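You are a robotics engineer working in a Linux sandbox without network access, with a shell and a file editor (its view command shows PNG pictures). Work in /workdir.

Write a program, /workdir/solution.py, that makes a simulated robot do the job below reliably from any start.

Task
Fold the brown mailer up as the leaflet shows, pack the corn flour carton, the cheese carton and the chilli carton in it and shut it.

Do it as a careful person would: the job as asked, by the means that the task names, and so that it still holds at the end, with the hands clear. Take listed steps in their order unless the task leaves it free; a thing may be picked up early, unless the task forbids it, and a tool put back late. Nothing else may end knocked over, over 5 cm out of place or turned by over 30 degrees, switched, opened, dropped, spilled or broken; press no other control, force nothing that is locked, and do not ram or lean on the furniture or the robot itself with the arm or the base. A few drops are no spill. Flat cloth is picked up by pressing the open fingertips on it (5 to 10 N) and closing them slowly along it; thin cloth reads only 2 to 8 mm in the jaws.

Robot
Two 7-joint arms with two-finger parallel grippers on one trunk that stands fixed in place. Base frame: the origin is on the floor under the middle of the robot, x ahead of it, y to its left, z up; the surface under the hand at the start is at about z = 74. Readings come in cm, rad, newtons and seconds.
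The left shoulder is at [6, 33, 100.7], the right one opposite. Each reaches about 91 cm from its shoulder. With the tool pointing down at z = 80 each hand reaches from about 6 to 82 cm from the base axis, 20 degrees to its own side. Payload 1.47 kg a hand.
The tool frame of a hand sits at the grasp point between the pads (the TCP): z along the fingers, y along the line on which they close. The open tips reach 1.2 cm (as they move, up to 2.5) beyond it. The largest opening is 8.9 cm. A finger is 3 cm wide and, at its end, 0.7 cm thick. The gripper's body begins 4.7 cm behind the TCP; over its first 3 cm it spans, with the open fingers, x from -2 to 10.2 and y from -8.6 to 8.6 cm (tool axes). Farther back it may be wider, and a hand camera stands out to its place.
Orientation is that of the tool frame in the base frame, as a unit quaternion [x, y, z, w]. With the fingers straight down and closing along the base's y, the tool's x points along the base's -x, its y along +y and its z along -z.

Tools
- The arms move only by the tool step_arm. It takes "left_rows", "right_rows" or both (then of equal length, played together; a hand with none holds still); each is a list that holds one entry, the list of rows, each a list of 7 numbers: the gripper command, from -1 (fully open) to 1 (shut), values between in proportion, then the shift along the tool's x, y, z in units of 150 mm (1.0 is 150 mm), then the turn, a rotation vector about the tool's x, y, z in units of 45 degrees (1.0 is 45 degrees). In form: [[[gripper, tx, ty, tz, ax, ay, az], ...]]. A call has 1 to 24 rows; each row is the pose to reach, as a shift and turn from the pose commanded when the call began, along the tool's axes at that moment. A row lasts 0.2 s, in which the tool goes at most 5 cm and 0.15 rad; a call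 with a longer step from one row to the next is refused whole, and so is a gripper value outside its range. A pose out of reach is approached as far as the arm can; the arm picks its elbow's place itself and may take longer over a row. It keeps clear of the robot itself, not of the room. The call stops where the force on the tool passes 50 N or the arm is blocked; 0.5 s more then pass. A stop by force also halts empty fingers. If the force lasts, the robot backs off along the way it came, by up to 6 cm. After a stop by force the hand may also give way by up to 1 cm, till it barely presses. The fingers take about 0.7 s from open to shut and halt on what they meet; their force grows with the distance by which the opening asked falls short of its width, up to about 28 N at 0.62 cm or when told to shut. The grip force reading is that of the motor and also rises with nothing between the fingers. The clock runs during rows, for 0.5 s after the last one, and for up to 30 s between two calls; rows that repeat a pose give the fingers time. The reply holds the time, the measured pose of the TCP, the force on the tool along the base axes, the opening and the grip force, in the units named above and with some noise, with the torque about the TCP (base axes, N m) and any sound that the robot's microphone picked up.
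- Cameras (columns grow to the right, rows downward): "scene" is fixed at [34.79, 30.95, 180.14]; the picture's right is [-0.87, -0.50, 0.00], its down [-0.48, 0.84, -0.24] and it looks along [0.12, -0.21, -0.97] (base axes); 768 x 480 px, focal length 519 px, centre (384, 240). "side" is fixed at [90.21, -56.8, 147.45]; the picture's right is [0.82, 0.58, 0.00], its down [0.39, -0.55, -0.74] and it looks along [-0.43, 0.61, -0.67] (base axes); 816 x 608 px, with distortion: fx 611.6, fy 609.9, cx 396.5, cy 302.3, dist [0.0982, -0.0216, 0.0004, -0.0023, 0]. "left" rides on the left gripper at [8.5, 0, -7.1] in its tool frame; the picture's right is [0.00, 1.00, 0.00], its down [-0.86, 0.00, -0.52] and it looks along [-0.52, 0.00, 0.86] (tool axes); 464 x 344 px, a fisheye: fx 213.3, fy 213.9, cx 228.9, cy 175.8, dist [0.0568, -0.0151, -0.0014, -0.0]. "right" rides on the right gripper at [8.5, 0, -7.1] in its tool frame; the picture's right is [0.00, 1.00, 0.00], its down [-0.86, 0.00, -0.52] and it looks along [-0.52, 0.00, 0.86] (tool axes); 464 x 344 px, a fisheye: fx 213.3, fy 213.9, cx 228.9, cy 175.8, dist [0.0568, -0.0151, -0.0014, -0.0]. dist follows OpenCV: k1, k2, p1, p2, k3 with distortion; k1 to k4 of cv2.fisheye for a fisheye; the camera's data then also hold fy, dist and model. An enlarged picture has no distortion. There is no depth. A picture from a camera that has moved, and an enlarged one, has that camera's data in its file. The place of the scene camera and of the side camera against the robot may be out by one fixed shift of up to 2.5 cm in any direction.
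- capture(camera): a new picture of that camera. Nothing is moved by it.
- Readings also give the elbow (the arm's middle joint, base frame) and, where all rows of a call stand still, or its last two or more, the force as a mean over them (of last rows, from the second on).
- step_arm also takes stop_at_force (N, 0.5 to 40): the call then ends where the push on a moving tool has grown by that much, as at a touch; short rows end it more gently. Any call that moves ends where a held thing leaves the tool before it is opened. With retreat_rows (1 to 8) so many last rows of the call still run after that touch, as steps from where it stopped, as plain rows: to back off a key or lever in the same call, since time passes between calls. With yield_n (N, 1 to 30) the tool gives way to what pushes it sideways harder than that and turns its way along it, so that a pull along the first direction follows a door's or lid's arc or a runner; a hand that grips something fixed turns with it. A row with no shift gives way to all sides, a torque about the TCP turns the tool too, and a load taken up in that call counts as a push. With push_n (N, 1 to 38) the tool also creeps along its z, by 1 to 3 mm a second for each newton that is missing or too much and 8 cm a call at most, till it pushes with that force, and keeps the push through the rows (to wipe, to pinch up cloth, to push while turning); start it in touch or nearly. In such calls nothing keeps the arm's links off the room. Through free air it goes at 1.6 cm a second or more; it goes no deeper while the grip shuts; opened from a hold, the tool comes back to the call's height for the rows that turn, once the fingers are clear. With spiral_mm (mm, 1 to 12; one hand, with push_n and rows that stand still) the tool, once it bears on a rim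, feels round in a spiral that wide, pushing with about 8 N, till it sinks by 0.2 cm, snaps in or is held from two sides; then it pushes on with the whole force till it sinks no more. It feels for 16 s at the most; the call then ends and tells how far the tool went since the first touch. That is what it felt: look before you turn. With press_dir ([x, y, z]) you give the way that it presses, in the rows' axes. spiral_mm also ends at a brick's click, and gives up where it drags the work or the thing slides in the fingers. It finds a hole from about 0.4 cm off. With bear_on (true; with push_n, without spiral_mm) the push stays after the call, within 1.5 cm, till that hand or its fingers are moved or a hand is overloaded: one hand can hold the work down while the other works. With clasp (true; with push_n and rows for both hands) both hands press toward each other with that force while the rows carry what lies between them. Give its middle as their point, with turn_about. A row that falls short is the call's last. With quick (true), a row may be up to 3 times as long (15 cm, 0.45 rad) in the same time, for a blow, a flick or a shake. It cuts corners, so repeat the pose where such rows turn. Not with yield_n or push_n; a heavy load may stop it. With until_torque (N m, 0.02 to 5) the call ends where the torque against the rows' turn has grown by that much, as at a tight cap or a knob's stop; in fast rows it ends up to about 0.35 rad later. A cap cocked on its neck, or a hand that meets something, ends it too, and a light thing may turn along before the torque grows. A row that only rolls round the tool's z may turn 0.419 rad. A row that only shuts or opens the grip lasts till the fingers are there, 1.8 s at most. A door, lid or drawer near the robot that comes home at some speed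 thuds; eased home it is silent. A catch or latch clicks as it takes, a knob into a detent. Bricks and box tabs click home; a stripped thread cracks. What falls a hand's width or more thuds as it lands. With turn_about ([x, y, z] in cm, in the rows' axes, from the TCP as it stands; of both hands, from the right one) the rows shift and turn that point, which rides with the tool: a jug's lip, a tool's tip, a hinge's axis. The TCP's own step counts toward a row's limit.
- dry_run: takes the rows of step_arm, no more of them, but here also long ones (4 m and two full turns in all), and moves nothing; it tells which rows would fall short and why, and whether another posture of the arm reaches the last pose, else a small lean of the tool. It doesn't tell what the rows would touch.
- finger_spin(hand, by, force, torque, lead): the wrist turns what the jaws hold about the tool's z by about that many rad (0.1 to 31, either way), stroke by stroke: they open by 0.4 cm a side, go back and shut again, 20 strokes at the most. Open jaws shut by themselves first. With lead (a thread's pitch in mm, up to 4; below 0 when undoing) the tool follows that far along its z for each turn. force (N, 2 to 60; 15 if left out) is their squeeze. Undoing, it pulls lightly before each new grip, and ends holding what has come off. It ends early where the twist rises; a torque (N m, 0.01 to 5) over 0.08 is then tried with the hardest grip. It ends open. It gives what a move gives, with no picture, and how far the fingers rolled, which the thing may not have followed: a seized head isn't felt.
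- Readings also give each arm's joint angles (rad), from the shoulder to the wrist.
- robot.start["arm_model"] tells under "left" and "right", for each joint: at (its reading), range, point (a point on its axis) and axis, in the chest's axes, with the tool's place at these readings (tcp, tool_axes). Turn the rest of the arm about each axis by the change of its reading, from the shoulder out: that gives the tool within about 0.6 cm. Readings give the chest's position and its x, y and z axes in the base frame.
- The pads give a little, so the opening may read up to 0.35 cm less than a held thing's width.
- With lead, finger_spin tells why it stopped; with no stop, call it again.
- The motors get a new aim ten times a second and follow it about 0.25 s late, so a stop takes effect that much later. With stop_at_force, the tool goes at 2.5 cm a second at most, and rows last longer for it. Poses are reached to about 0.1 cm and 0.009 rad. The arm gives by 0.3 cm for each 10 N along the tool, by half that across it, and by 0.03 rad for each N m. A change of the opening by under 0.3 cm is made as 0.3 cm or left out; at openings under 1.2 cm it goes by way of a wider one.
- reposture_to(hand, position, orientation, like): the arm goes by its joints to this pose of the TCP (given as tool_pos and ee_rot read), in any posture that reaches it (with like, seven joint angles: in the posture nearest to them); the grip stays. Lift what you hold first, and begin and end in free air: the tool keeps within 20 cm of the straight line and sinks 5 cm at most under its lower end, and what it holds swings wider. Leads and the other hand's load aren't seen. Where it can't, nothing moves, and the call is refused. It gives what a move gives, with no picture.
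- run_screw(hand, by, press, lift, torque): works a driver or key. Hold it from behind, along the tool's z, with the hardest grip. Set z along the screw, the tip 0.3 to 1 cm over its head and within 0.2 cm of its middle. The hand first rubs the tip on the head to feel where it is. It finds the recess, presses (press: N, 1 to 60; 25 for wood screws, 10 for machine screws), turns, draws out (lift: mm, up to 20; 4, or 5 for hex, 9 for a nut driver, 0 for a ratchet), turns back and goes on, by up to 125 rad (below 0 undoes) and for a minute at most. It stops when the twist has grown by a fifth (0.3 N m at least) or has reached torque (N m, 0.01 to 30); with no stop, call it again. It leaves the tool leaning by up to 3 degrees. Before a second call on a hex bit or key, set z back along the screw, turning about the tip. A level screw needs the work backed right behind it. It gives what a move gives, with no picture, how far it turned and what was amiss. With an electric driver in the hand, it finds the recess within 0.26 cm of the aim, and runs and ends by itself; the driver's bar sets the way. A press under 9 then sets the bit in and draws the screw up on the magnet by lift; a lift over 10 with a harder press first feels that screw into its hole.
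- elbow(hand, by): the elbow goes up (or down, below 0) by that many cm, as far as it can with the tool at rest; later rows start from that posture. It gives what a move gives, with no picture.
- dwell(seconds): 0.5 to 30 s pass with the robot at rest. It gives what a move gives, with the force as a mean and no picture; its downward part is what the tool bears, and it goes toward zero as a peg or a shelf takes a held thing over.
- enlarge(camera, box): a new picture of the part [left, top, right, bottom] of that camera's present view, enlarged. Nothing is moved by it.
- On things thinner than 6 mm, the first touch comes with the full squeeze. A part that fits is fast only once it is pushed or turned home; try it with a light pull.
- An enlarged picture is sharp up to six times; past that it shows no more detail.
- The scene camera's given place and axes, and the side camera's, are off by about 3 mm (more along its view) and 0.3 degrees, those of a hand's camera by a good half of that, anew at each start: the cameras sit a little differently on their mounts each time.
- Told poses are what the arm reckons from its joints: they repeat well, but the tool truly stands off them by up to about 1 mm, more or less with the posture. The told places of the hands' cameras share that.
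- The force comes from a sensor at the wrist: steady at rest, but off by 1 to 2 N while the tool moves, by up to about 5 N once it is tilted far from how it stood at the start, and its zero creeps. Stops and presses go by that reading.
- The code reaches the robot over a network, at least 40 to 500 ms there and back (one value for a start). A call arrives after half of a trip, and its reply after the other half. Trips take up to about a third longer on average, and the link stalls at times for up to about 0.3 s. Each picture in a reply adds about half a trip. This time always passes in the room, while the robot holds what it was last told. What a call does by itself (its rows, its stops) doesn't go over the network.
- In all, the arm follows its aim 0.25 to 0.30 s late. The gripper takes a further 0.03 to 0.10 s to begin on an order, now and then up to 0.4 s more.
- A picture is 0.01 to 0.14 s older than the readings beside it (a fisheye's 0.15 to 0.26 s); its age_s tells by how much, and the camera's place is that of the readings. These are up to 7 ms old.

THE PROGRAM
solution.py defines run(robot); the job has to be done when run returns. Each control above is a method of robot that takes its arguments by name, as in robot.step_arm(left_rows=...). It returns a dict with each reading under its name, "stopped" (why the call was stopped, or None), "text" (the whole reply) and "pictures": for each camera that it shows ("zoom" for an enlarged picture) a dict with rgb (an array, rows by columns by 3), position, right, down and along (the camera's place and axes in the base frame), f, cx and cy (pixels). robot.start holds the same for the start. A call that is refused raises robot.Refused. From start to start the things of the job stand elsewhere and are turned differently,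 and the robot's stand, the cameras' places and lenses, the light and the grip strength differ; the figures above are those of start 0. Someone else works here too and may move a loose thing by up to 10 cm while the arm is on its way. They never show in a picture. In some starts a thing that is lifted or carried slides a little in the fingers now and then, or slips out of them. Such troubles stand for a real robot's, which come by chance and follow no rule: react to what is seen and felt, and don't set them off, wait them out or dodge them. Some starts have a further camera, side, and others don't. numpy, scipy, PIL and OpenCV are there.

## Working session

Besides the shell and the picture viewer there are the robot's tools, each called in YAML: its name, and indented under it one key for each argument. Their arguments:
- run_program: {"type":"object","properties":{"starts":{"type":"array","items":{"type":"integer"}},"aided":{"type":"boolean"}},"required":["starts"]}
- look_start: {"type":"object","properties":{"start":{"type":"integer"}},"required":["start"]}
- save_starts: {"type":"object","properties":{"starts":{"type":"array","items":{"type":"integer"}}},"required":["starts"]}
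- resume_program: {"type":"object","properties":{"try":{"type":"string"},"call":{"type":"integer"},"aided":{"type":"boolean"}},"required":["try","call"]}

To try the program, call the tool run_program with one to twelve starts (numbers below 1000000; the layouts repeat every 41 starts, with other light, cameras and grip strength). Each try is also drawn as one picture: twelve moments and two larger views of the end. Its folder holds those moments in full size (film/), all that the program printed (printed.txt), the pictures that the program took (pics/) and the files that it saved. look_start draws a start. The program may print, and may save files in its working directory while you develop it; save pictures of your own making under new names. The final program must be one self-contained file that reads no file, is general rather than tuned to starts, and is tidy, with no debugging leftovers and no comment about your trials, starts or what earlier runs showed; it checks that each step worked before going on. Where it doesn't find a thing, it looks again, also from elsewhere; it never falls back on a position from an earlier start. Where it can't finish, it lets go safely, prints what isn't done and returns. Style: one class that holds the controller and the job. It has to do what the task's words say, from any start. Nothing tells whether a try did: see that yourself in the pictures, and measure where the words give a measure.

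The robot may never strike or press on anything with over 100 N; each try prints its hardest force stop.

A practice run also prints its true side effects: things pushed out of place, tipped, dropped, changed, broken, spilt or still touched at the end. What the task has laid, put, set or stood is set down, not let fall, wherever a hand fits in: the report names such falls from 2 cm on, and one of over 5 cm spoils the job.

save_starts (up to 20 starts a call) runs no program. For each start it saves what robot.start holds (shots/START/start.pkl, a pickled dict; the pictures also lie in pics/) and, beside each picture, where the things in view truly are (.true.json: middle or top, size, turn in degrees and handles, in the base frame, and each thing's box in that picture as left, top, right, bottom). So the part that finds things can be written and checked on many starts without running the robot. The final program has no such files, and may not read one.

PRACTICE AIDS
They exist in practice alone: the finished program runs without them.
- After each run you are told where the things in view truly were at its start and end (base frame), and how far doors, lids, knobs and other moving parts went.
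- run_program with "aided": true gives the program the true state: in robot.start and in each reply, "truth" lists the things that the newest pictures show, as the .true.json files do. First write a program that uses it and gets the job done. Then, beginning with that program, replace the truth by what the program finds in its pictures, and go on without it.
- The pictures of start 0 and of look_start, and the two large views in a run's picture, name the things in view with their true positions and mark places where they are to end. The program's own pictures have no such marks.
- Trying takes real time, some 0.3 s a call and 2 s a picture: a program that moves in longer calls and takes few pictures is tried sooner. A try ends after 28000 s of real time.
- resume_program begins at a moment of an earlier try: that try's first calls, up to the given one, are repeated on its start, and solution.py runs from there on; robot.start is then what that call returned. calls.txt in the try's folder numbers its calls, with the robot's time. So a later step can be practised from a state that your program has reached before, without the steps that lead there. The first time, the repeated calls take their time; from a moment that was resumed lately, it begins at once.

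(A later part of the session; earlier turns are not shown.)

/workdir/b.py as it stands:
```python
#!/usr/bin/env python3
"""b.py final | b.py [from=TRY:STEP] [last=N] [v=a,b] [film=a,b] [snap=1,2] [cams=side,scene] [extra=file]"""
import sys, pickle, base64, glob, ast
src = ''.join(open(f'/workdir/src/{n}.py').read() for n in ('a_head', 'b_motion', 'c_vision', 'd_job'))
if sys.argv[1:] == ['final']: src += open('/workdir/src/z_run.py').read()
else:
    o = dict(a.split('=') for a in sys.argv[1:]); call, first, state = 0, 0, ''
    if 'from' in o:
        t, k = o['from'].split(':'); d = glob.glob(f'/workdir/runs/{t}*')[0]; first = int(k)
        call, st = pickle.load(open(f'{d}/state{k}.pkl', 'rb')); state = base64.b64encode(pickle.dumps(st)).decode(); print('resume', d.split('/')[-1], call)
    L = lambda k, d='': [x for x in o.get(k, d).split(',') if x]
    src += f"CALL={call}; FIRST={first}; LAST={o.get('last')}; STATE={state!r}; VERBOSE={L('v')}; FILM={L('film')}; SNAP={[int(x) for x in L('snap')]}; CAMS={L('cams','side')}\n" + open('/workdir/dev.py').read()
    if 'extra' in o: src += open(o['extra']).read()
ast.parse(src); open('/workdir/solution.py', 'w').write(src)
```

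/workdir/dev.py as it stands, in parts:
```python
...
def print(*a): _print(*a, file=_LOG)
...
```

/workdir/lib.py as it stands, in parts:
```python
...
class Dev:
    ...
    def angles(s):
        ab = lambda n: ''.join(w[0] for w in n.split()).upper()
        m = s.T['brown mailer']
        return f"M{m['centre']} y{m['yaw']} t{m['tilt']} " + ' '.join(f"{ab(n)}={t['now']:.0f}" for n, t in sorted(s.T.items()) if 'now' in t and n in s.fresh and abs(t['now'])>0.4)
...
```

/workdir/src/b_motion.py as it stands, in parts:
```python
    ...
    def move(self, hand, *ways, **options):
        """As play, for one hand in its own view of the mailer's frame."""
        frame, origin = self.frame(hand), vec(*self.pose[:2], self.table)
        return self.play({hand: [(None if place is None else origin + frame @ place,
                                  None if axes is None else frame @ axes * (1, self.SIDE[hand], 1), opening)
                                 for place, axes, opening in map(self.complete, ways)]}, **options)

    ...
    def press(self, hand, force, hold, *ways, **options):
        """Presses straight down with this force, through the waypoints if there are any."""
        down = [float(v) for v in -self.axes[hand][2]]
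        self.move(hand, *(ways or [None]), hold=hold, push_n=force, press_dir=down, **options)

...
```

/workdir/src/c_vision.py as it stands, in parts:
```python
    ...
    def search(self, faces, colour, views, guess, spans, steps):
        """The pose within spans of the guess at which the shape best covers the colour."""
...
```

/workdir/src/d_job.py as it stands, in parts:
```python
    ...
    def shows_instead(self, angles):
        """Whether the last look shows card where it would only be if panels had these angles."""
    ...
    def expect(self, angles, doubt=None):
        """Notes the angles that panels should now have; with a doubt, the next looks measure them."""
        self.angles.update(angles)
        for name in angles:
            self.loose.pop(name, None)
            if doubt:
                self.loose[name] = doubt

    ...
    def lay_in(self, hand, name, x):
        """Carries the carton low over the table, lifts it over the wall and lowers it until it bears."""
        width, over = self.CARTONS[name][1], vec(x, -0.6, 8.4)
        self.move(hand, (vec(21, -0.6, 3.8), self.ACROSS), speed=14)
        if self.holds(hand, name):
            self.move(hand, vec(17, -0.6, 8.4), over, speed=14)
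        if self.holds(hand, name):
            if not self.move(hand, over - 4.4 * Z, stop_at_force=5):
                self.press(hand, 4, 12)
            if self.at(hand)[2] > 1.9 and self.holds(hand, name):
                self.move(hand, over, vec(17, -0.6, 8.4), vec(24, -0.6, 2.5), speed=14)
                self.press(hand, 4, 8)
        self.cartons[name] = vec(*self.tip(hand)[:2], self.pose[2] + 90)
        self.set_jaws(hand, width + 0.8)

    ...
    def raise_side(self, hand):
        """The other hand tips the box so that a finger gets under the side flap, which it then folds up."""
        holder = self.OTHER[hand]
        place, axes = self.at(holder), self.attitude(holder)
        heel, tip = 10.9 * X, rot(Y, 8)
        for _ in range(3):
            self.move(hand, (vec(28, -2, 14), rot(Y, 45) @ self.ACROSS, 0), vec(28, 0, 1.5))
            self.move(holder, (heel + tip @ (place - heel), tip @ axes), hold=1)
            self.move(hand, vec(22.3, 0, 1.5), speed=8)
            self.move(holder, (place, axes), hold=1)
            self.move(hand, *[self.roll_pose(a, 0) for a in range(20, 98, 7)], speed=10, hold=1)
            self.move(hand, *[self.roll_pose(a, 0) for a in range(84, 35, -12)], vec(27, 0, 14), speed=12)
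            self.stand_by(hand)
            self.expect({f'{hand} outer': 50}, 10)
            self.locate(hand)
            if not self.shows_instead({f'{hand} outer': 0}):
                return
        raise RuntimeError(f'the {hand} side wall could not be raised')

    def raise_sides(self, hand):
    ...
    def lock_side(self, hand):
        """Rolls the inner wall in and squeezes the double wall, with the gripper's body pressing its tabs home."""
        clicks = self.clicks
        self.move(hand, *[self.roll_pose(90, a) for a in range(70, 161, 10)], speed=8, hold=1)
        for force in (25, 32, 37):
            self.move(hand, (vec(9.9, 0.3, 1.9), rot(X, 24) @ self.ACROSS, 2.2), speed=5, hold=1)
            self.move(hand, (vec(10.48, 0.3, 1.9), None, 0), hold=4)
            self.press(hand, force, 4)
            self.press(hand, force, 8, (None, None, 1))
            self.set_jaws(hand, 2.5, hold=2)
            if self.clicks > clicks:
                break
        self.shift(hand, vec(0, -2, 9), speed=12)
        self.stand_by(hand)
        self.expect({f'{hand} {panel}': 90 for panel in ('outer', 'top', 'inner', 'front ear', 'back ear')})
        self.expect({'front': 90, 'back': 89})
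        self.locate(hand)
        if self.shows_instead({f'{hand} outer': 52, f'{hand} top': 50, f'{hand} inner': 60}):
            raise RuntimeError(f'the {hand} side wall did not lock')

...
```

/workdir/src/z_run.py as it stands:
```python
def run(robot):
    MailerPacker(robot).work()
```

resume_program:
  try: "045_start6"
  call: 99
  aided: true

```text
start 6: the program ran to its end; ended at 672 s after 205 calls; force stops 0; side effects: none; picture: runs/050_start6/film.png
truly, at the start (base frame, cm): brown mailer middle [51.4, 10.6, 74.1], turned -93.0 degrees; corn flour carton middle [52.4, 47.3, 75.0], turned 92.0 degrees; brown mailer inside top [51.8, 10.6, 74.3], turned -93.0 degrees; cheese carton middle [47.2, -25.0, 74.9], turned 36.0 degrees; chilli carton middle [69.6, -19.0, 74.9], turned -163.0 degrees; brown mailer right inner wall middle [50.3, -10.6, 74.1], turned to 0.0 degrees (shut 90.0, open 0.0); brown mailer right wall top middle [50.5, -7.1, 74.1], turned to 0.0 degrees (shut 90.0, open 0.0); brown mailer left front ear middle [42.6, 24.4, 74.1], turned to -0.0 degrees (shut 90.0, open 0.0); brown mailer right outer wall middle [50.7, -3.5, 74.1], turned to 0.0 degrees (shut 90.0, open 0.0); brown mailer right back ear middle [60.2, -3.3, 74.1], turned to 0.0 degrees (shut 90.0, open 0.0); brown mailer left outer wall middle [52.2, 24.7, 74.1], turned to 0.0 degrees (shut 90.0, open 0.0); brown mailer left wall top middle [52.4, 28.2, 74.1], turned to 0.0 degrees (shut 90.0, open 0.0); brown mailer left inner wall middle [52.6, 31.8, 74.1], turned to 0.0 degrees (shut 90.0, open 0.0); brown mailer front wall middle [41.8, 11.1, 74.1], turned to 0.0 degrees (shut 90.0, open 0.0); brown mailer right front ear middle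 [41.2, -2.3, 74.1], turned to -0.0 degrees (shut 90.0, open 0.0); brown mailer right lid wing middle [70.0, -2.6, 74.1], turned to 0.0 degrees (shut 90.0, open 0.0)
truly, at the end (base frame, cm): brown mailer middle [47.0, 2.1, 74.1], turned -89.0 degrees; corn flour carton middle [47.2, 8.6, 75.3], turned 0.0 degrees; brown mailer inside top [47.4, 2.1, 74.3], turned -89.0 degrees; cheese carton middle [46.8, -4.7, 75.2], turned -179.0 degrees; chilli carton middle [46.7, 1.8, 75.2], turned 1.0 degrees; brown mailer right wall top middle [47.2, -8.5, 80.6], turned to 91.0 degrees (shut 90.0, open 0.0); brown mailer left wall top middle [46.8, 12.6, 80.6], turned to 91.6 degrees (shut 90.0, open 0.0); brown mailer right outer wall middle [47.2, -8.8, 77.4], turned to 89.6 degrees (shut 90.0, open 0.0); brown mailer left outer wall middle [46.8, 12.9, 77.4], turned to 89.6 degrees (shut 90.0, open 0.0); brown mailer right front ear middle [43.6, -8.5, 77.3], turned to 89.6 degrees (shut 90.0, open 0.0); brown mailer right lid wing middle [47.2, -7.7, 78.0], turned to 89.1 degrees (shut 90.0, open 0.0); brown mailer left front ear middle [43.2, 12.5, 77.3], turned to 89.6 degrees (shut 90.0, open 0.0); brown mailer left lid wing middle [46.8, 11.8, 78.0], turned to 89.4 degrees (shut 90.0, open 0.0); brown mailer right inner wall middle [47.2, -8.1, 77.4], turned to 88.4 degrees (shut 90.0, open 0.0); brown mailer left inner wall middle [46.8, 12.2, 77.4], turned to 87.8 degrees (shut 90.0, open 0.0); brown mailer right back ear middle [50.6, -8.4, 77.2], turned to 89.6 degrees (shut 90.0, open 0.0)
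truly, parts that move: brown mailer right inner wall turns from 90 (shut) to 0 (open) degrees: 0 at the start, -0.1 to 111 on the way, 88.4 at the end; brown mailer right wall top turns from 90 (shut) to 0 (open) degrees: 0 at the start, -0.1 to 92.1 on the way, 91 at the end; brown mailer left front ear turns from 90 (shut) to 0 (open) degrees: -0 at the start, -2.3 to 172 on the way, 89.6 at the end; brown mailer right outer wall turns from 90 (shut) to 0 (open) degrees: 0 at the start, 0 to 96.1 on the way, 89.6 at the end; brown mailer right back ear turns from 90 (shut) to 0 (open) degrees: 0 at the start, -4.6 to 158.3 on the way, 89.6 at the end; brown mailer left outer wall turns from 90 (shut) to 0 (open) degrees: 0 at the start, 0 to 90.8 on the way, 89.6 at the end; brown mailer left wall top turns from 90 (shut) to 0 (open) degrees: 0 at the start, -0.1 to 99.3 on the way, 91.6 at the end; brown mailer left inner wall turns from 90 (shut) to 0 (open) degrees: 0 at the start, 0 to 108.4 on the way, 87.8 at the end
```

```bash
cd /workdir && cat runs/050_start6/log.txt | cut -c1-170
```

```text
7 folding the ears #99 t=0 real=0
  loc#104 err -0.1,0.2,-0 sh0.97 L~-0 B~70 F~55 | M48.2,1.9,-87 BW=69 FW=57 RFE=86
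     instead RFE n=349 m=0.00 False
  loc#109 err -0.1,0.1,0 sh0.97 L~-0 F~55 B~54 | M48.1,1.9,-88 BW=53 FW=57 RFE=86
     instead RBE n=700 m=0.00 False
  loc#110 err -0.1,0.1,0 sh0.97 L~0 F~55 B~54 | M48.1,1.9,-88 BW=53 FW=57 RFE=86
  loc#115 err -0.3,0.1,0 sh0.94 L~1 B~54 | M48.0,1.9,-88 BW=54 FW=75 RBE=81 RFE=86
  loc#120 err -0.4,0.0,-0 sh0.95 L~1 B~56 | M48.0,1.9,-88 BW=56 FW=75 LFE=89 RBE=81 RFE=86
     instead LFE n=0 m=0.00 False
  loc#125 err -0.4,-0.1,0 sh0.94 L~1 B~52 | M48.0,1.9,-88 BW=52 FW=75 LBE=83 LFE=89 RBE=81 RFE=86
     instead LBE n=708 m=0.00 False
  [end #125] M48.0,1.9,-88 
8 raising the side walls #125 t=263 real=125
  loc#136 err -0.3,0.1,-0 sh0.93 L~0 B~67 LO~43 | M48.0,1.8,-88 BW=66 FW=75 LFE=89 RBE=81 RFE=86
     instead LO n=2269 m=0.00 False
  loc#140 err -0.3,0.0,0 sh0.97 L~-0 B~67 LO~43 F~71 | M48.0,1.8,-88 LBE=83 LFE=89 LOW=42 RBE=81 RFE=86
  loc#143 err -0.1,0.1,0 sh0.95 L~-1 B~66 LO~45 | M47.7,1.8,-88 BW=66 FW=75 LBE=83 LFE=89 LOW=42 RBE=81 RFE=86
  loc#151 err -0.2,-0.1,0 sh0.97 L~-1 B~65 LO~45 RO~44 | M47.7,1.9,-88 BW=64 FW=75 LBE=83 LFE=89 LOW=41 RFE=86 ROW=42
     instead RO n=2369 m=0.00 False
  [end #151] M47.7,1.9,-88 
9 rolling the right side wall #151 t=322 real=252
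   #157 clamp_ears:899 l:[10.7  0.   6.8] F[-0.5  0.1 -0.4] w8.84 
   #158 clamp_ears:900 l:[10.6  0.1  5.4] F[ 0.8 -1.2  7.8] w9.04 
   #159 clamp_ears:901 l:[10.6  0.3  4.9] F[ 0.5 -0.5 11. ] w5.81 
   #169 lock_side:911 l:[10.6  0.3  4.9] F[ 0.2 -2.1 10.1] w5.81 r:[10.2  0.3  1.2] F[ 0.9 -4.8 32.9] w1.03 ['heard: click, click']
  loc#173 err 0.1,0.1,-1 sh0.95 L~-5 LO~10 | M47.8,2.1,-88 BW=88 FW=91 LBE=84 LFE=90 LOW=40 L=-4 RIW=88
     instead RO n=541 m=0.00 False
   #175 first_side:928 l:[10.2 -0.4 13.8] F[-0.3 -0.5 -0.2] w5.52 ['HELD-LEFT']
  [end #176] M47.8,2.1,-88 
10 rolling the left side wall #176 t=420 real=397
  loc#177 err 0.0,0.1,-1 sh1.00 L~-4 LO~38 | M47.9,2.2,-88 LBE=84 LFE=88 LOW=40 RFE=90 RIW=88 ROW=90 RWT=91
  loc#180 err -0.4,0.0,0 sh1.00 L~-4 LO~41 | M47.9,2.1,-89 BW=88 FW=90 LFE=88 RBE=90 RFE=90 RIW=88 ROW=90 RWT=91
   #188 lock_side:911 l:[10.4  0.2  1.2] F[ 3.3 -8.9 25.1] w1.03 ['heard: click, click']
  loc#192 err -0.4,0.1,0 sh1.00 L~-2 | M47.9,2.1,-89 BW=89 FW=90 LFE=90 LIW=88 RBE=90 RFE=90 RIW=88 ROW=90 RWT=91
     instead LO n=619 m=0.00 False
  [end #195] M47.9,2.1,-89 
11 packing the corn flour #195 t=459 real=477
  loc#203 err -0.0,0.2,-0 sh1.00 L~-1 | M47.9,2.1,-89 FW=90 LBE=90 RBE=90 RFE=90 RIW=88 ROW=90 RWT=91
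   #204 steady_box:557 r:[10.  -1.5  8. ] F[-0.1  0.3 -0.6] w0.0 
   #205 steady_box:558 r:[10.  -1.5  7. ] F[ 0.4 -0.8  7. ] w0.0 
   #206 lay_in:568 l:[21.  -0.6  3.8] F[ 0.   0.  -1.1] w4.95 r:[10.  -1.5  7. ] F[-0.  -0.3  6.6] w0.0 
   #207 lay_in:570 l:[ 2.3 -0.6  8.4] F[-0.2 -0.  -1. ] w4.95 r:[10.  -1.5  7. ] F[-0.1 -1.   7.8] w0.0 
   #208 lay_in:572 l:[ 2.3 -0.6  4. ] F[-0.4 -0.1 -0.9] w4.95 r:[10.  -1.5  7. ] F[ 0.1 -0.8  7.7] w0.0 
   #209 lay_in:573 l:[ 2.4 -0.7  1.7] F[-0.4 -0.  -1. ] w4.95 r:[10.  -1.5  7. ] F[ 0.1 -0.7  7.6] w0.0 
   #210 lay_in:578 l:[ 2.4 -0.7  1.7] F[-0.3 -0.2 -0.2] w5.83 r:[10.  -1.5  7. ] F[ 0.1 -0.7  7.6] w0.0 
  carton corn flour True [48.4  4.8  2.4] ([48.1, 4.7, 75.3], 1.0)
  carton corn flour True [48.4  8.6  0.9] ([48.1, 8.7, 75.3], 0.0)
12 packing the cheese #220 t=501 real=541
  loc#228 err -0.3,0.0,0 sh1.00 L~-1 | M47.9,2.0,-89 LFE=90 LIW=88 LOW=90 LWT=92 RBE=90 RFE=90 RIW=88 ROW=90 RWT=91
   #229 steady_box:557 l:[10.1 -1.5  8. ] F[ 0.9  0.5 -0.2] w0.0 
   #230 steady_box:558 l:[10.  -1.5  7. ] F[ 1.5 -1.6  7.4] w0.0 
   #231 lay_in:568 l:[10.  -1.5  7. ] F[ 1.3 -1.7  7.5] w0.0 r:[21.  -0.6  3.8] F[-0.3  0.6 -0.9] w4.51 
   #232 lay_in:570 l:[10.  -1.5  7. ] F[ 1.3 -1.3  7.2] w0.0 r:[ 2.3 -0.6  8.4] F[-0.3  0.2 -0.8] w4.51 
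   #233 lay_in:572 l:[10.  -1.5  7. ] F[ 1.4 -1.3  7.3] w0.0 r:[ 2.3 -0.6  4. ] F[ 0.   0.3 -1. ] w4.51 
   #234 lay_in:573 l:[10.  -1.5  7. ] F[ 1.6 -1.6  7.4] w0.0 r:[ 2.4 -0.7  1.5] F[-0.3 -0.1 -1.3] w4.51 
   #235 lay_in:578 l:[10.  -1.5  7. ] F[ 1.5 -1.3  7.3] w0.0 r:[ 2.4 -0.7  1.5] F[-0.2 -0.1 -0.6] w5.32 
  carton cheese True [ 50.2  -0.  182.1] ([47.6, -0.3, 75.2], -178.0)
  carton cheese True [48.2 -4.2  1.2] ([47.7, -4.4, 75.2], -179.0)
13 packing the chilli #245 t=541 real=599
  loc#253 err -0.3,-0.0,0 sh1.00 L~-1 | M47.9,2.1,-89 LBE=90 LFE=90 LIW=88 LOW=90 LWT=92 RBE=90 ROW=90
   #254 steady_box:557 l:[10.1 -1.5  8. ] F[ 0.7  0.6 -0.6] w0.0 
   #255 steady_box:558 l:[10.1 -1.5  7. ] F[ 1.5 -1.4  7. ] w0.0 
   #256 lay_in:568 l:[10.1 -1.5  7. ] F[ 1.7 -1.5  7. ] w0.0 r:[21.  -0.6  3.8] F[-0.3  0.3 -0.9] w3.96 
   #257 lay_in:570 l:[10.1 -1.5  7. ] F[ 1.6 -1.3  7. ] w0.0 r:[ 0.2 -0.6  8.4] F[ 0.1  0.3 -0.8] w3.96 
   #258 lay_in:572 l:[10.1 -1.5  7. ] F[ 1.5 -1.6  7. ] w0.0 r:[ 0.2 -0.6  4. ] F[ 0.   0.  -1.1] w3.96 
   #259 lay_in:573 l:[10.1 -1.5  7. ] F[ 1.4 -1.4  6.9] w0.0 r:[ 0.2 -0.7  1.6] F[-0.  -0.1 -0.2] w3.96 
   #260 lay_in:578 l:[10.1 -1.5  7. ] F[ 1.5 -1.3  6.9] w0.0 r:[ 0.2 -0.7  1.6] F[ 0.   0.2 -0.4] w4.84 
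  carton chilli True [47.6  2.1  1.5] ([47.6, 1.9, 75.2], 2.0)
  [end #265] M47.9,2.1,-89 
14 folding the tuck and the wings #265 t=576 real=653
  loc#266 err -0.3,-0.0,0 sh1.00 L~-1 | M47.9,2.1,-89 LBE=90 LFE=90 LIW=88 LOW=90 LWT=92 RFE=90 RIW=88 ROW=90 RWT=91
  loc#269 err -0.0,0.2,-1 sh0.99 L~-0 | M47.6,2.1,-88 BW=90 FW=90 LBE=90 LFE=90 LIW=88 LOW=90 LWT=92 RFE=90 RIW=88
  loc#282 err 0.0,0.2,-0 sh0.99 L~-0 T~65 RW~88 | M47.5,2.1,-89 LFE=90 LIW=88 LOW=90 LWT=92 RBE=90 RFE=90 RIW=88 RLW=89 ROW=90 RWT=91
  loc#285 err -0.3,0.0,-0 sh1.00 L~-0 T~65 RW~88 | M47.5,2.1,-89 BW=90 FW=90 LFE=90 LIW=88 RBE=90 RFE=90 RIW=88 RLW=89 ROW=90 RWT=91
  [end #292] M47.5,2.1,-89 
15 shutting the lid #292 t=650 real=829
  loc#294 err -0.2,0.1,-1 sh0.90 L~0 T~63 RW~87 LW~89 | M47.5,2.0,-89 LFE=90 LIW=88 LLW=89 LOW=90 LWT=92 RBE=90 RFE=90 RIW=88 RLW=89 ROW=90 RWT=91
   #295 shut:1016 r:[-0.   5.3 21.1] F[0.1 0.1 0.2] w6.01 
   #296 shut:1017 r:[ 0.   3.  18.3] F[-0.9  0.4  0.6] w5.19 
   #297 shut:1018 r:[ 0.  -3.   8.2] F[0.4 0.5 1. ] w4.0 
   #298 shut:1019 r:[-0.  -4.3  6.7] F[0.2 1.8 2.1] w7.57 
   #299 shut:1020 r:[-0.  -6.3  6.2] F[ 0.1 -0.6  1.9] w7.52 
   #300 shut:1021 r:[-0.  -5.9  5.2] F[1.9 2.6 8.7] w7.68 
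   #301 shut:1022 r:[ 0.  -6.1 16.7] F[ 0.   0.7 -0.8] w7.48 
   #302 shut:1023 r:[26. -3. 22.] F[-0.3  0.2 -0.7] w0.0 
  loc#304 err -0.3,0.1,-1 sh0.94 L~96 | M47.0,2.1,-89 LFE=90 LIW=88 LLW=89 LOW=90 LWT=92 RBE=90 RFE=90 RIW=88 RLW=89 ROW=90 RWT=91
  [end #304] M47.0,2.1,-89 
DONE #304 t=672 real=861
```

View /workdir/runs/050_start6/film.png

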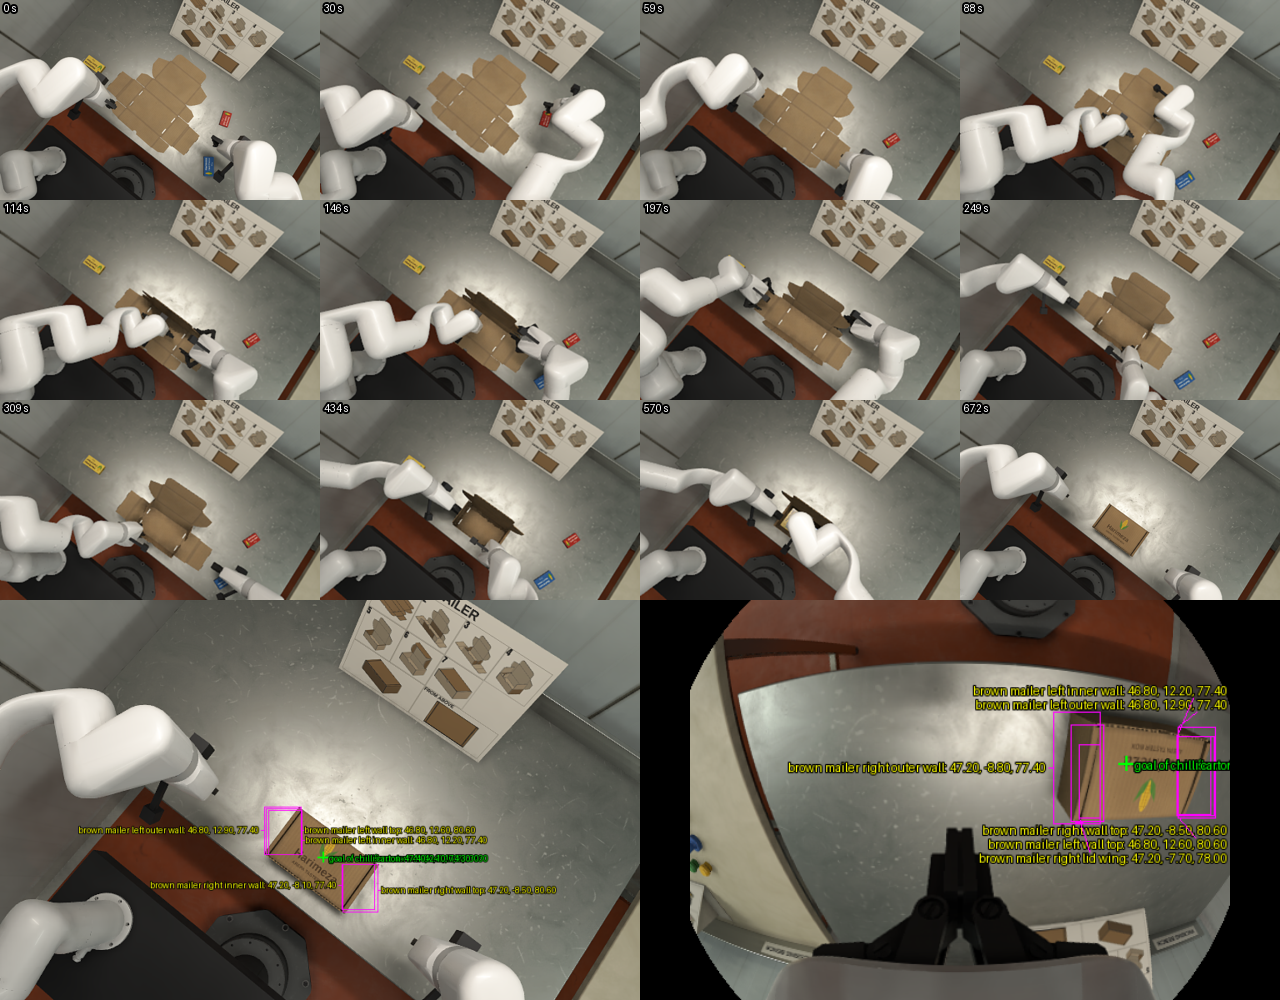

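```bash
cd /workdir; sed -n '/#160/,/#171/p;/#185/,/#190/p' runs/050_start6/full.txt | cut -c1-170; mkdir -p bak && cp -r src bak/src050
```

```text
   #160 lock_side:906 l:[10.6  0.3  4.9] F[ 0.6 -1.9 12.1] w5.81 r:[9.5 0.  1.2] F[-1.3  0.1 -0.1] w2.97 
   #161 lock_side:908 l:[10.6  0.3  4.9] F[-0.5 -1.5 11.7] w5.81 r:[9.9 0.3 1.9] F[-1.5  0.4 -0.4] w2.16 
   #162 lock_side:909 l:[10.6  0.3  4.9] F[-0.7 -1.4 11.3] w5.81 r:[10.5  0.3  1.9] F[-2.8 -0.3 -0.5] w0.92 
   #163 lock_side:910 l:[10.6  0.3  4.9] F[-0.9 -0.8 10.4] w5.81 r:[10.4  0.3  1.8] F[ 3.8 -7.  25.9] w0.92 
   #164 lock_side:911 l:[10.6  0.3  4.9] F[-0.7 -1.1 10.5] w5.81 r:[10.2  0.2  1.5] F[ 5.  -6.8 24.7] w1.21 
   #165 lock_side:912 l:[10.6  0.3  4.9] F[-0.4 -1.6 11.3] w5.81 r:[10.2  0.2  1.5] F[-0.9  0.7  0.2] w2.53 
   #166 lock_side:908 l:[10.6  0.3  4.9] F[ 0.6 -1.5 10.3] w5.81 r:[9.9 0.3 1.9] F[ 6.9 -3.8 17.3] w2.24 
   #167 lock_side:909 l:[10.6  0.3  4.9] F[ 0.2 -2.1 10.4] w5.81 r:[10.5  0.3  1.9] F[-2.9 -0.7 13.3] w0.92 
   #168 lock_side:910 l:[10.6  0.3  4.9] F[ 0.3 -1.7 10.1] w5.81 r:[10.3  0.3  1.5] F[ 1.4 -4.7 29.8] w0.92 
   #169 lock_side:911 l:[10.6  0.3  4.9] F[ 0.2 -2.1 10.1] w5.81 r:[10.2  0.3  1.2] F[ 0.9 -4.8 32.9] w1.03 ['heard: click, click']
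   #170 lock_side:912 l:[10.6  0.3  4.9] F[ 0.3 -3.  10.9] w5.81 r:[10.2  0.3  1.2] F[-0.2  0.3 -0.5] w2.44 
   #171 lock_side:915 l:[10.6  0.3  4.9] F[ 0.3 -2.6 10.2] w5.81 r:[10.7 -2.   8.8] F[-0.1  0.4 -0.5] w2.44 
   #185 lock_side:908 l:[9.9 0.3 1.9] F[-4.  -2.7  0.7] w2.68 r:[ 5.8 -6.   3. ] F[-3.4  2.4 -1. ] w0.33 
   #186 lock_side:909 l:[10.5  0.3  1.9] F[-0.6 -4.   6. ] w0.97 
   #187 lock_side:910 l:[10.5  0.2  2. ] F[ 3.6 -9.9 24.5] w0.97 r:[ 5.8 -6.   3. ] F[-2.   3.  -0.7] w0.33 
   #188 lock_side:911 l:[10.4  0.2  1.2] F[ 3.3 -8.9 25.1] w1.03 ['heard: click, click']
   #189 lock_side:912 l:[10.4  0.2  1.2] F[-1.  -1.1 -0.5] w2.44 
   #190 lock_side:915 l:[10.5 -1.9  9.4] F[-0.9 -0.8 -0.7] w2.44 
```

```bash
cd /workdir && python3 - <<'E'
p='src/d_job.py'; s=open(p).read()
def rep(a,b):
    global s
    assert s.count(a)==1,(a,s.count(a)); s=s.replace(a,b)
rep("for force in (25, 32, 37):","for force in (32, 35, 37, 37):")
rep("""            if not self.move(hand, over - 4.4 * Z, stop_at_force=5):
                self.press(hand, 4, 12)
""","""            self.move(hand, over - 6.4 * Z, stop_at_force=5)
            self.press(hand, 4, 10)
""")
rep("""            if not self.shows_instead({f'{hand} outer': 0}):
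                return
""","""            if not self.shows_instead({f'{hand} outer': 0}):
                self.expect({f'{hand} outer': self.angles[f'{hand} outer']})
                return
""")
open(p,'w').write(s)
E
cat > sm.py <<'E'
#!/usr/bin/env python3
"""sm.py RUN... : condensed log"""
import sys, glob, re
for a in sys.argv[1:]:
  for d in sorted(glob.glob(f'/workdir/runs/{a}*')):
    print('==', d.split('/')[-1]); out = []; seen = {}
    for l in open(d + '/log.txt'):
        l = l.rstrip()
        m = re.match(r'(\d+) .* #(\d+) t=(\d+)', l)
        if m: out.append(f'\n{m[1]}@{m[2]}' if False else f'<{m[1]}@{m[2]}>'); continue
        m = re.match(r'\s+loc#(\d+) err ([-\d.]+),([-\d.]+),([-\d]+) sh([\d.]+)(.*)\|(.*)', l)
        if m:
            if max(abs(float(m[2])), abs(float(m[3]))) > .5 or abs(int(m[4])) > 1.5 or float(m[5]) < .78: out.append('\n' + l.strip()[:150] + '\n')
            else:
                ch = []
                for k, v in re.findall(r'(\w+)=(-?\d+)', m[7]):
                    if abs(seen.get(k, 0) - int(v)) > 5: ch.append(f'{k}{v}'); seen[k] = int(v)
                out += ch
            continue
        if 'instead' in l and l.endswith('False') and float(re.search(r'm=([\d.]+)', l)[1]) < .2: continue
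        if "click, click']" in l: out.append('click' + re.search(r'#\d+', l)[0]); continue
        if l.endswith("['HELD-LEFT']"): out.append('HL'); continue
        m = re.match(r'\s+carton (\w+).* True \[\s*(\S+)\s+(\S+)\s+(\S+)\s*\] \(\[(\S+), (\S+), (\S+)\]', l)
        if m and float(m[7]) > 75.1 and abs(float(m[3]) - float(m[6])) < .7: out.append(f'{m[1]}({m[5]},{m[6]})'); continue
        out.append('\n' + re.sub(r'\s+', ' ', l)[:210] + '\n')
    print(re.sub(r'\n\s*\n', '\n', ' '.join(out)).replace('\n ', '\n').strip())
E
chmod +x sm.py; ./sm.py 050 | tail -5; ./b.py
```

```text
#300 shut:1021 r:[-0. -5.9 5.2] F[1.9 2.6 8.7] w7.68
#301 shut:1022 r:[ 0. -6.1 16.7] F[ 0. 0.7 -0.8] w7.48
#302 shut:1023 r:[26. -3. 22.] F[-0.3 0.2 -0.7] w0.0
[end #304] M47.0,2.1,-89
DONE #304 t=672 real=861
```

run_program:
  starts: [2,14]
  aided: true

```text
start 2: the program ran to its end; ended at 539 s after 241 calls; force stops 1, the hardest at 128 N; side effects: none; picture: runs/051_start2/film.png
truly, at the start (base frame, cm): brown mailer middle [51.6, 3.9, 74.1], turned -150.0 degrees; corn flour carton middle [45.0, 40.5, 75.0], turned 86.0 degrees; brown mailer inside top [51.8, 3.5, 74.3], turned -150.0 degrees; cheese carton middle [40.2, -34.5, 74.9], turned 27.0 degrees; chilli carton middle [36.3, -20.8, 74.9], turned 55.0 degrees; brown mailer right lid wing middle [50.8, -18.9, 74.1], turned to 0.0 degrees (shut 90.0, open 0.0); brown mailer right back ear middle [44.9, -11.1, 74.1], turned to 0.0 degrees (shut 90.0, open 0.0); brown mailer front wall middle [46.8, 12.2, 74.1], turned to 0.0 degrees (shut 90.0, open 0.0); brown mailer right inner wall middle [33.3, -6.8, 74.1], turned to 0.0 degrees (shut 90.0, open 0.0); brown mailer right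 front ear middle [35.3, 5.4, 74.1], turned to -0.0 degrees (shut 90.0, open 0.0); brown mailer right wall top middle [36.3, -5.0, 74.1], turned to 0.0 degrees (shut 90.0, open 0.0); brown mailer left front ear middle [58.4, 18.8, 74.1], turned to -0.0 degrees (shut 90.0, open 0.0); brown mailer right outer wall middle [39.4, -3.2, 74.1], turned to 0.0 degrees (shut 90.0, open 0.0); brown mailer lid middle [61.3, -12.7, 74.1], turned to 0.0 degrees (shut 90.0, open 0.0); brown mailer left outer wall middle [63.8, 11.0, 74.1], turned to 0.0 degrees (shut 90.0, open 0.0); brown mailer back wall middle [56.5, -4.5, 74.1], turned to -0.0 degrees (shut 90.0, open 0.0)
truly, at the end (base frame, cm): brown mailer middle [47.0, 0.3, 74.1], turned -85.0 degrees; corn flour carton middle [46.9, 7.6, 75.3], turned 4.0 degrees; brown mailer inside top [47.4, 0.3, 74.3], turned -85.0 degrees; cheese carton middle [40.2, -34.5, 74.9], turned 27.0 degrees; chilli carton middle [53.0, -34.0, 74.9], turned 160.0 degrees; brown mailer left lid wing middle [52.5, 12.9, 87.0], turned to -0.8 degrees (shut 90.0, open 0.0); brown mailer right lid wing middle [54.6, -11.3, 87.0], turned to 1.2 degrees (shut 90.0, open 0.0); brown mailer right wall top middle [47.9, -10.2, 80.6], turned to 92.4 degrees (shut 90.0, open 0.0); brown mailer left wall top middle [46.1, 10.7, 80.6], turned to 93.4 degrees (shut 90.0, open 0.0); brown mailer right outer wall middle [47.9, -10.6, 77.4], turned to 89.6 degrees (shut 90.0, open 0.0); brown mailer right inner wall middle [47.9, -9.8, 77.4], turned to 87.0 degrees (shut 90.0, open 0.0); brown mailer left outer wall middle [46.0, 11.1, 77.4], turned to 89.6 degrees (shut 90.0, open 0.0); brown mailer left inner wall middle [46.1, 10.4, 77.4], turned to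 85.9 degrees (shut 90.0, open 0.0); brown mailer lid middle [53.6, 0.8, 86.9], turned to -0.8 degrees (shut 90.0, open 0.0); brown mailer tuck flap middle [53.8, 0.9, 96.0], turned to -0.0 degrees (shut 90.0, open 0.0); brown mailer front wall middle [40.6, -0.3, 77.4], turned to 90.1 degrees (shut 90.0, open 0.0)
truly, parts that move: brown mailer right lid wing turns from 90 (shut) to 0 (open) degrees: 0 at the start, -1.5 to 6.7 on the way, 1.2 at the end; brown mailer right back ear turns from 90 (shut) to 0 (open) degrees: 0 at the start, -4.2 to 157.6 on the way, 89.6 at the end; brown mailer front wall turns from 90 (shut) to 0 (open) degrees: 0 at the start, 0 to 136 on the way, 90.1 at the end; brown mailer right inner wall turns from 90 (shut) to 0 (open) degrees: 0 at the start, -0.1 to 112.2 on the way, 87 at the end; brown mailer right front ear turns from 90 (shut) to 0 (open) degrees: -0 at the start, -4 to 165.1 on the way, 89.6 at the end; brown mailer right wall top turns from 90 (shut) to 0 (open) degrees: 0 at the start, 0 to 92.4 on the way, 92.4 at the end; brown mailer left front ear turns from 90 (shut) to 0 (open) degrees: -0 at the start, -4 to 172 on the way, 89.6 at the end; brown mailer right outer wall turns from 90 (shut) to 0 (open) degrees: 0 at the start, 0 to 95.8 on the way, 89.6 at the end

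start 14: the program ran to its end; ended at 614 s after 288 calls; force stops 0; side effects: none; picture: runs/051_start14/film.png
truly, at the start (base frame, cm): brown mailer middle [57.3, 11.0, 74.1], turned -80.0 degrees; corn flour carton middle [49.6, 41.7, 75.0], turned 20.0 degrees; brown mailer inside top [57.7, 11.1, 74.3], turned -80.0 degrees; cheese carton middle [48.5, -21.5, 74.9], turned -108.0 degrees; chilli carton middle [74.1, -12.2, 74.9], turned -25.0 degrees; brown mailer right front ear middle [50.4, -3.8, 74.1], turned to -0.0 degrees (shut 90.0, open 0.0); brown mailer left front ear middle [45.6, 22.5, 74.1], turned to -0.0 degrees (shut 90.0, open 0.0); brown mailer right wall top middle [60.5, -6.4, 74.1], turned to 0.0 degrees (shut 90.0, open 0.0); brown mailer right outer wall middle [59.9, -2.8, 74.1], turned to 0.0 degrees (shut 90.0, open 0.0); brown mailer right inner wall middle [61.2, -9.8, 74.1], turned to 0.0 degrees (shut 90.0, open 0.0); brown mailer left wall top middle [54.1, 28.4, 74.1], turned to 0.0 degrees (shut 90.0, open 0.0); brown mailer left inner wall middle [53.5, 31.9, 74.1], turned to 0.0 degrees (shut 90.0, open 0.0); brown mailer front wall middle [47.9, 9.3, 74.1], turned to 0.0 degrees (shut 90.0, open 0.0); brown mailer left outer wall middle [54.8, 24.9, 74.1], turned to 0.0 degrees (shut 90.0, open 0.0); brown mailer right back ear middle [69.1, -0.4, 74.1], turned to 0.0 degrees (shut 90.0, open 0.0); brown mailer left back ear middle [64.3, 25.9, 74.1], turned to 0.0 degrees (shut 90.0, open 0.0)
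truly, at the end (base frame, cm): brown mailer middle [52.5, -2.1, 74.1], turned -86.0 degrees; corn flour carton middle [52.3, 4.1, 75.3], turned 3.0 degrees; brown mailer inside top [52.9, -2.1, 74.3], turned -86.0 degrees; cheese carton middle [53.1, -9.3, 75.2], turned 5.0 degrees; chilli carton middle [67.9, -39.0, 74.9], turned -20.0 degrees; brown mailer right lid wing middle [59.9, -13.8, 87.0], turned to 1.2 degrees (shut 90.0, open 0.0); brown mailer left lid wing middle [58.3, 10.4, 87.0], turned to -1.4 degrees (shut 90.0, open 0.0); brown mailer tuck flap middle [59.3, -1.7, 96.0], turned to -0.0 degrees (shut 90.0, open 0.0); brown mailer right wall top middle [53.3, -12.6, 80.6], turned to 93.1 degrees (shut 90.0, open 0.0); brown mailer lid middle [59.1, -1.7, 86.9], turned to -0.8 degrees (shut 90.0, open 0.0); brown mailer right back ear middle [56.8, -12.4, 77.3], turned to 89.6 degrees (shut 90.0, open 0.0); brown mailer right outer wall middle [53.3, -13.0, 77.4], turned to 89.6 degrees (shut 90.0, open 0.0); brown mailer right inner wall middle [53.2, -12.3, 77.4], turned to 86.3 degrees (shut 90.0, open 0.0); brown mailer left wall top middle [51.8, 8.3, 80.6], turned to 93.5 degrees (shut 90.0, open 0.0); brown mailer right front ear middle [49.7, -12.9, 77.3], turned to 89.6 degrees (shut 90.0, open 0.0); brown mailer left back ear middle [55.3, 8.6, 77.3], turned to 89.6 degrees (shut 90.0, open 0.0)
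truly, parts that move: brown mailer right front ear turns from 90 (shut) to 0 (open) degrees: -0 at the start, -6.3 to 164.2 on the way, 89.6 at the end; brown mailer left front ear turns from 90 (shut) to 0 (open) degrees: -0 at the start, -6.3 to 168.9 on the way, 89.6 at the end; brown mailer right wall top turns from 90 (shut) to 0 (open) degrees: 0 at the start, 0 to 98.4 on the way, 93.1 at the end; brown mailer right outer wall turns from 90 (shut) to 0 (open) degrees: 0 at the start, 0 to 96 on the way, 89.6 at the end; brown mailer right inner wall turns from 90 (shut) to 0 (open) degrees: 0 at the start, 0 to 109.3 on the way, 86.3 at the end; brown mailer left wall top turns from 90 (shut) to 0 (open) degrees: 0 at the start, -0.1 to 99.1 on the way, 93.5 at the end; brown mailer left inner wall turns from 90 (shut) to 0 (open) degrees: 0 at the start, 0 to 109.1 on the way, 85.9 at the end; brown mailer front wall turns from 90 (shut) to 0 (open) degrees: 0 at the start, 0 to 137.2 on the way, 90.1 at the end
```

```bash
cd /workdir && ./sm.py 051 052
```

```text
== 051_start14
<0@0> 
edge 40.0 [ 57.5 10.7 -79.6] {'corn flour': array([49.8, 41.5, 20. ]), 'cheese': array([ 48.7, -22. , 72. ]), 'chilli': array([ 74.3, -12.7, -24.3])}
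<1@3> <2@25> HL <3@40> <4@67> BW84 L6 BW34 FW28 <5@84> <6@89> FW71 BW70 <7@102> FW57 RFE85 BW50 FW75 RBE80 LFE88 LBE86 <8@128> BW67 LOW43 ROW42 <9@154> click#166 BW87 FW91 LBE79 LOW30 L-3 RIW86 HL <10@174> ROW90 RWT93 
loc#178 err 0.0,-0.4,1 sh0.70 L~-9 | M52.6,-2.1,-86 BW=87 FW=90 LFE=86 RBE=90 RFE=90 RIW=86 ROW=90 RWT=93
click#185 LIW86 RBE90 <11@193> LOW90 LWT94 corn(52.5,0.1) corn(52.3,4.2) <12@218> LBE90 cheese(52.8,-5.1) 
carton cheese False [55.1 -5. 4.3] ([53.1, -9.3, 75.2], 5.0)
carton cheese False [55.1 -5. 4.3] ([53.1, -9.3, 75.2], 5.0)
carton cheese False [55.1 -5. 4.3] ([53.1, -9.3, 75.2], 5.0)
carton cheese False [55.1 -5. 4.3] ([53.1, -9.3, 75.2], 5.0)
carton cheese False [55.1 -5. 4.3] ([53.1, -9.3, 75.2], 5.0)
carton cheese False [55.1 -5. 4.3] ([53.1, -9.3, 75.2], 5.0)
carton cheese False [55.1 -5. 4.3] ([53.1, -9.3, 75.2], 5.0)
carton cheese False [55.1 -5. 4.3] ([53.1, -9.3, 75.2], 5.0)
carton cheese False [55.1 -5. 4.3] ([53.1, -9.3, 75.2], 5.0)
carton cheese False [55.1 -5. 4.3] ([53.1, -9.3, 75.2], 5.0)
carton cheese False [55.1 -5. 4.3] ([53.1, -9.3, 75.2], 5.0)
carton cheese False [55.1 -5. 4.3] ([53.1, -9.3, 75.2], 5.0)
carton cheese False [55.1 -5. 4.3] ([53.1, -9.3, 75.2], 5.0)
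carton cheese False [55.1 -5. 4.3] ([53.1, -9.3, 75.2], 5.0)
carton cheese False [55.1 -5. 4.3] ([53.1, -9.3, 75.2], 5.0)
carton cheese False [55.1 -5. 4.3] ([53.1, -9.3, 75.2], 5.0)
FAILED RuntimeError('the cheese carton could not be picked up')
[fail #284] M52.5,-2.1,-86 LBE=90 LWT=94 RBE=90 RFE=90 RIW=86 ROW=90 RWT=93
== 051_start2
<0@0> 
edge 25.0 [ 51.7 3.9 -149.9] {'corn flour': array([44.9, 40.5, 86.2]), 'cheese': array([ 40.2, -34.6, 25.9]), 'chilli': array([ 36.2, -20.8, 54.4])}
<1@3> <2@14> HL HL HL <3@49> <4@73> BW86 L7 BW35 FW28 <5@90> <6@108> FW70 BW69 <7@121> FW57 RFE85 BW51 FW75 RBE81 LFE89 LBE85 <8@147> BW66 LOW43 ROW42 <9@173> HL click#187 BW86 FW90 L-3 RWT91 <10@193> RIW89 ROW90 RBE90 HL click#205 LIW86 <11@213> LOW90 LWT94 corn(46.9,4.7) corn(46.6,9.4) 
#236 slide_aside:592 l:[11.2 -0. 6. ] F[-0.1 -0.1 0.9] w0.0 ['in row 5 (left hand): the force on the tool passed its limit at 128 N (the readings are from after the', 'SHORT left 4.6cm 0deg j[ 2.3 -0.5 -1.8 2.
FAILED RuntimeError('stopped in row 5 (left hand): the force on the tool passed its limit at 128 N (the readings are from after the stop); the commanded pose is now the measured one')
[fail #237] M46.9,1.7,-86 LBE=90 LFE=90 LIW=86 LOW=90 LWT=94 RBE=90 RFE=90 RIW=87 ROW=90 RWT=92
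```

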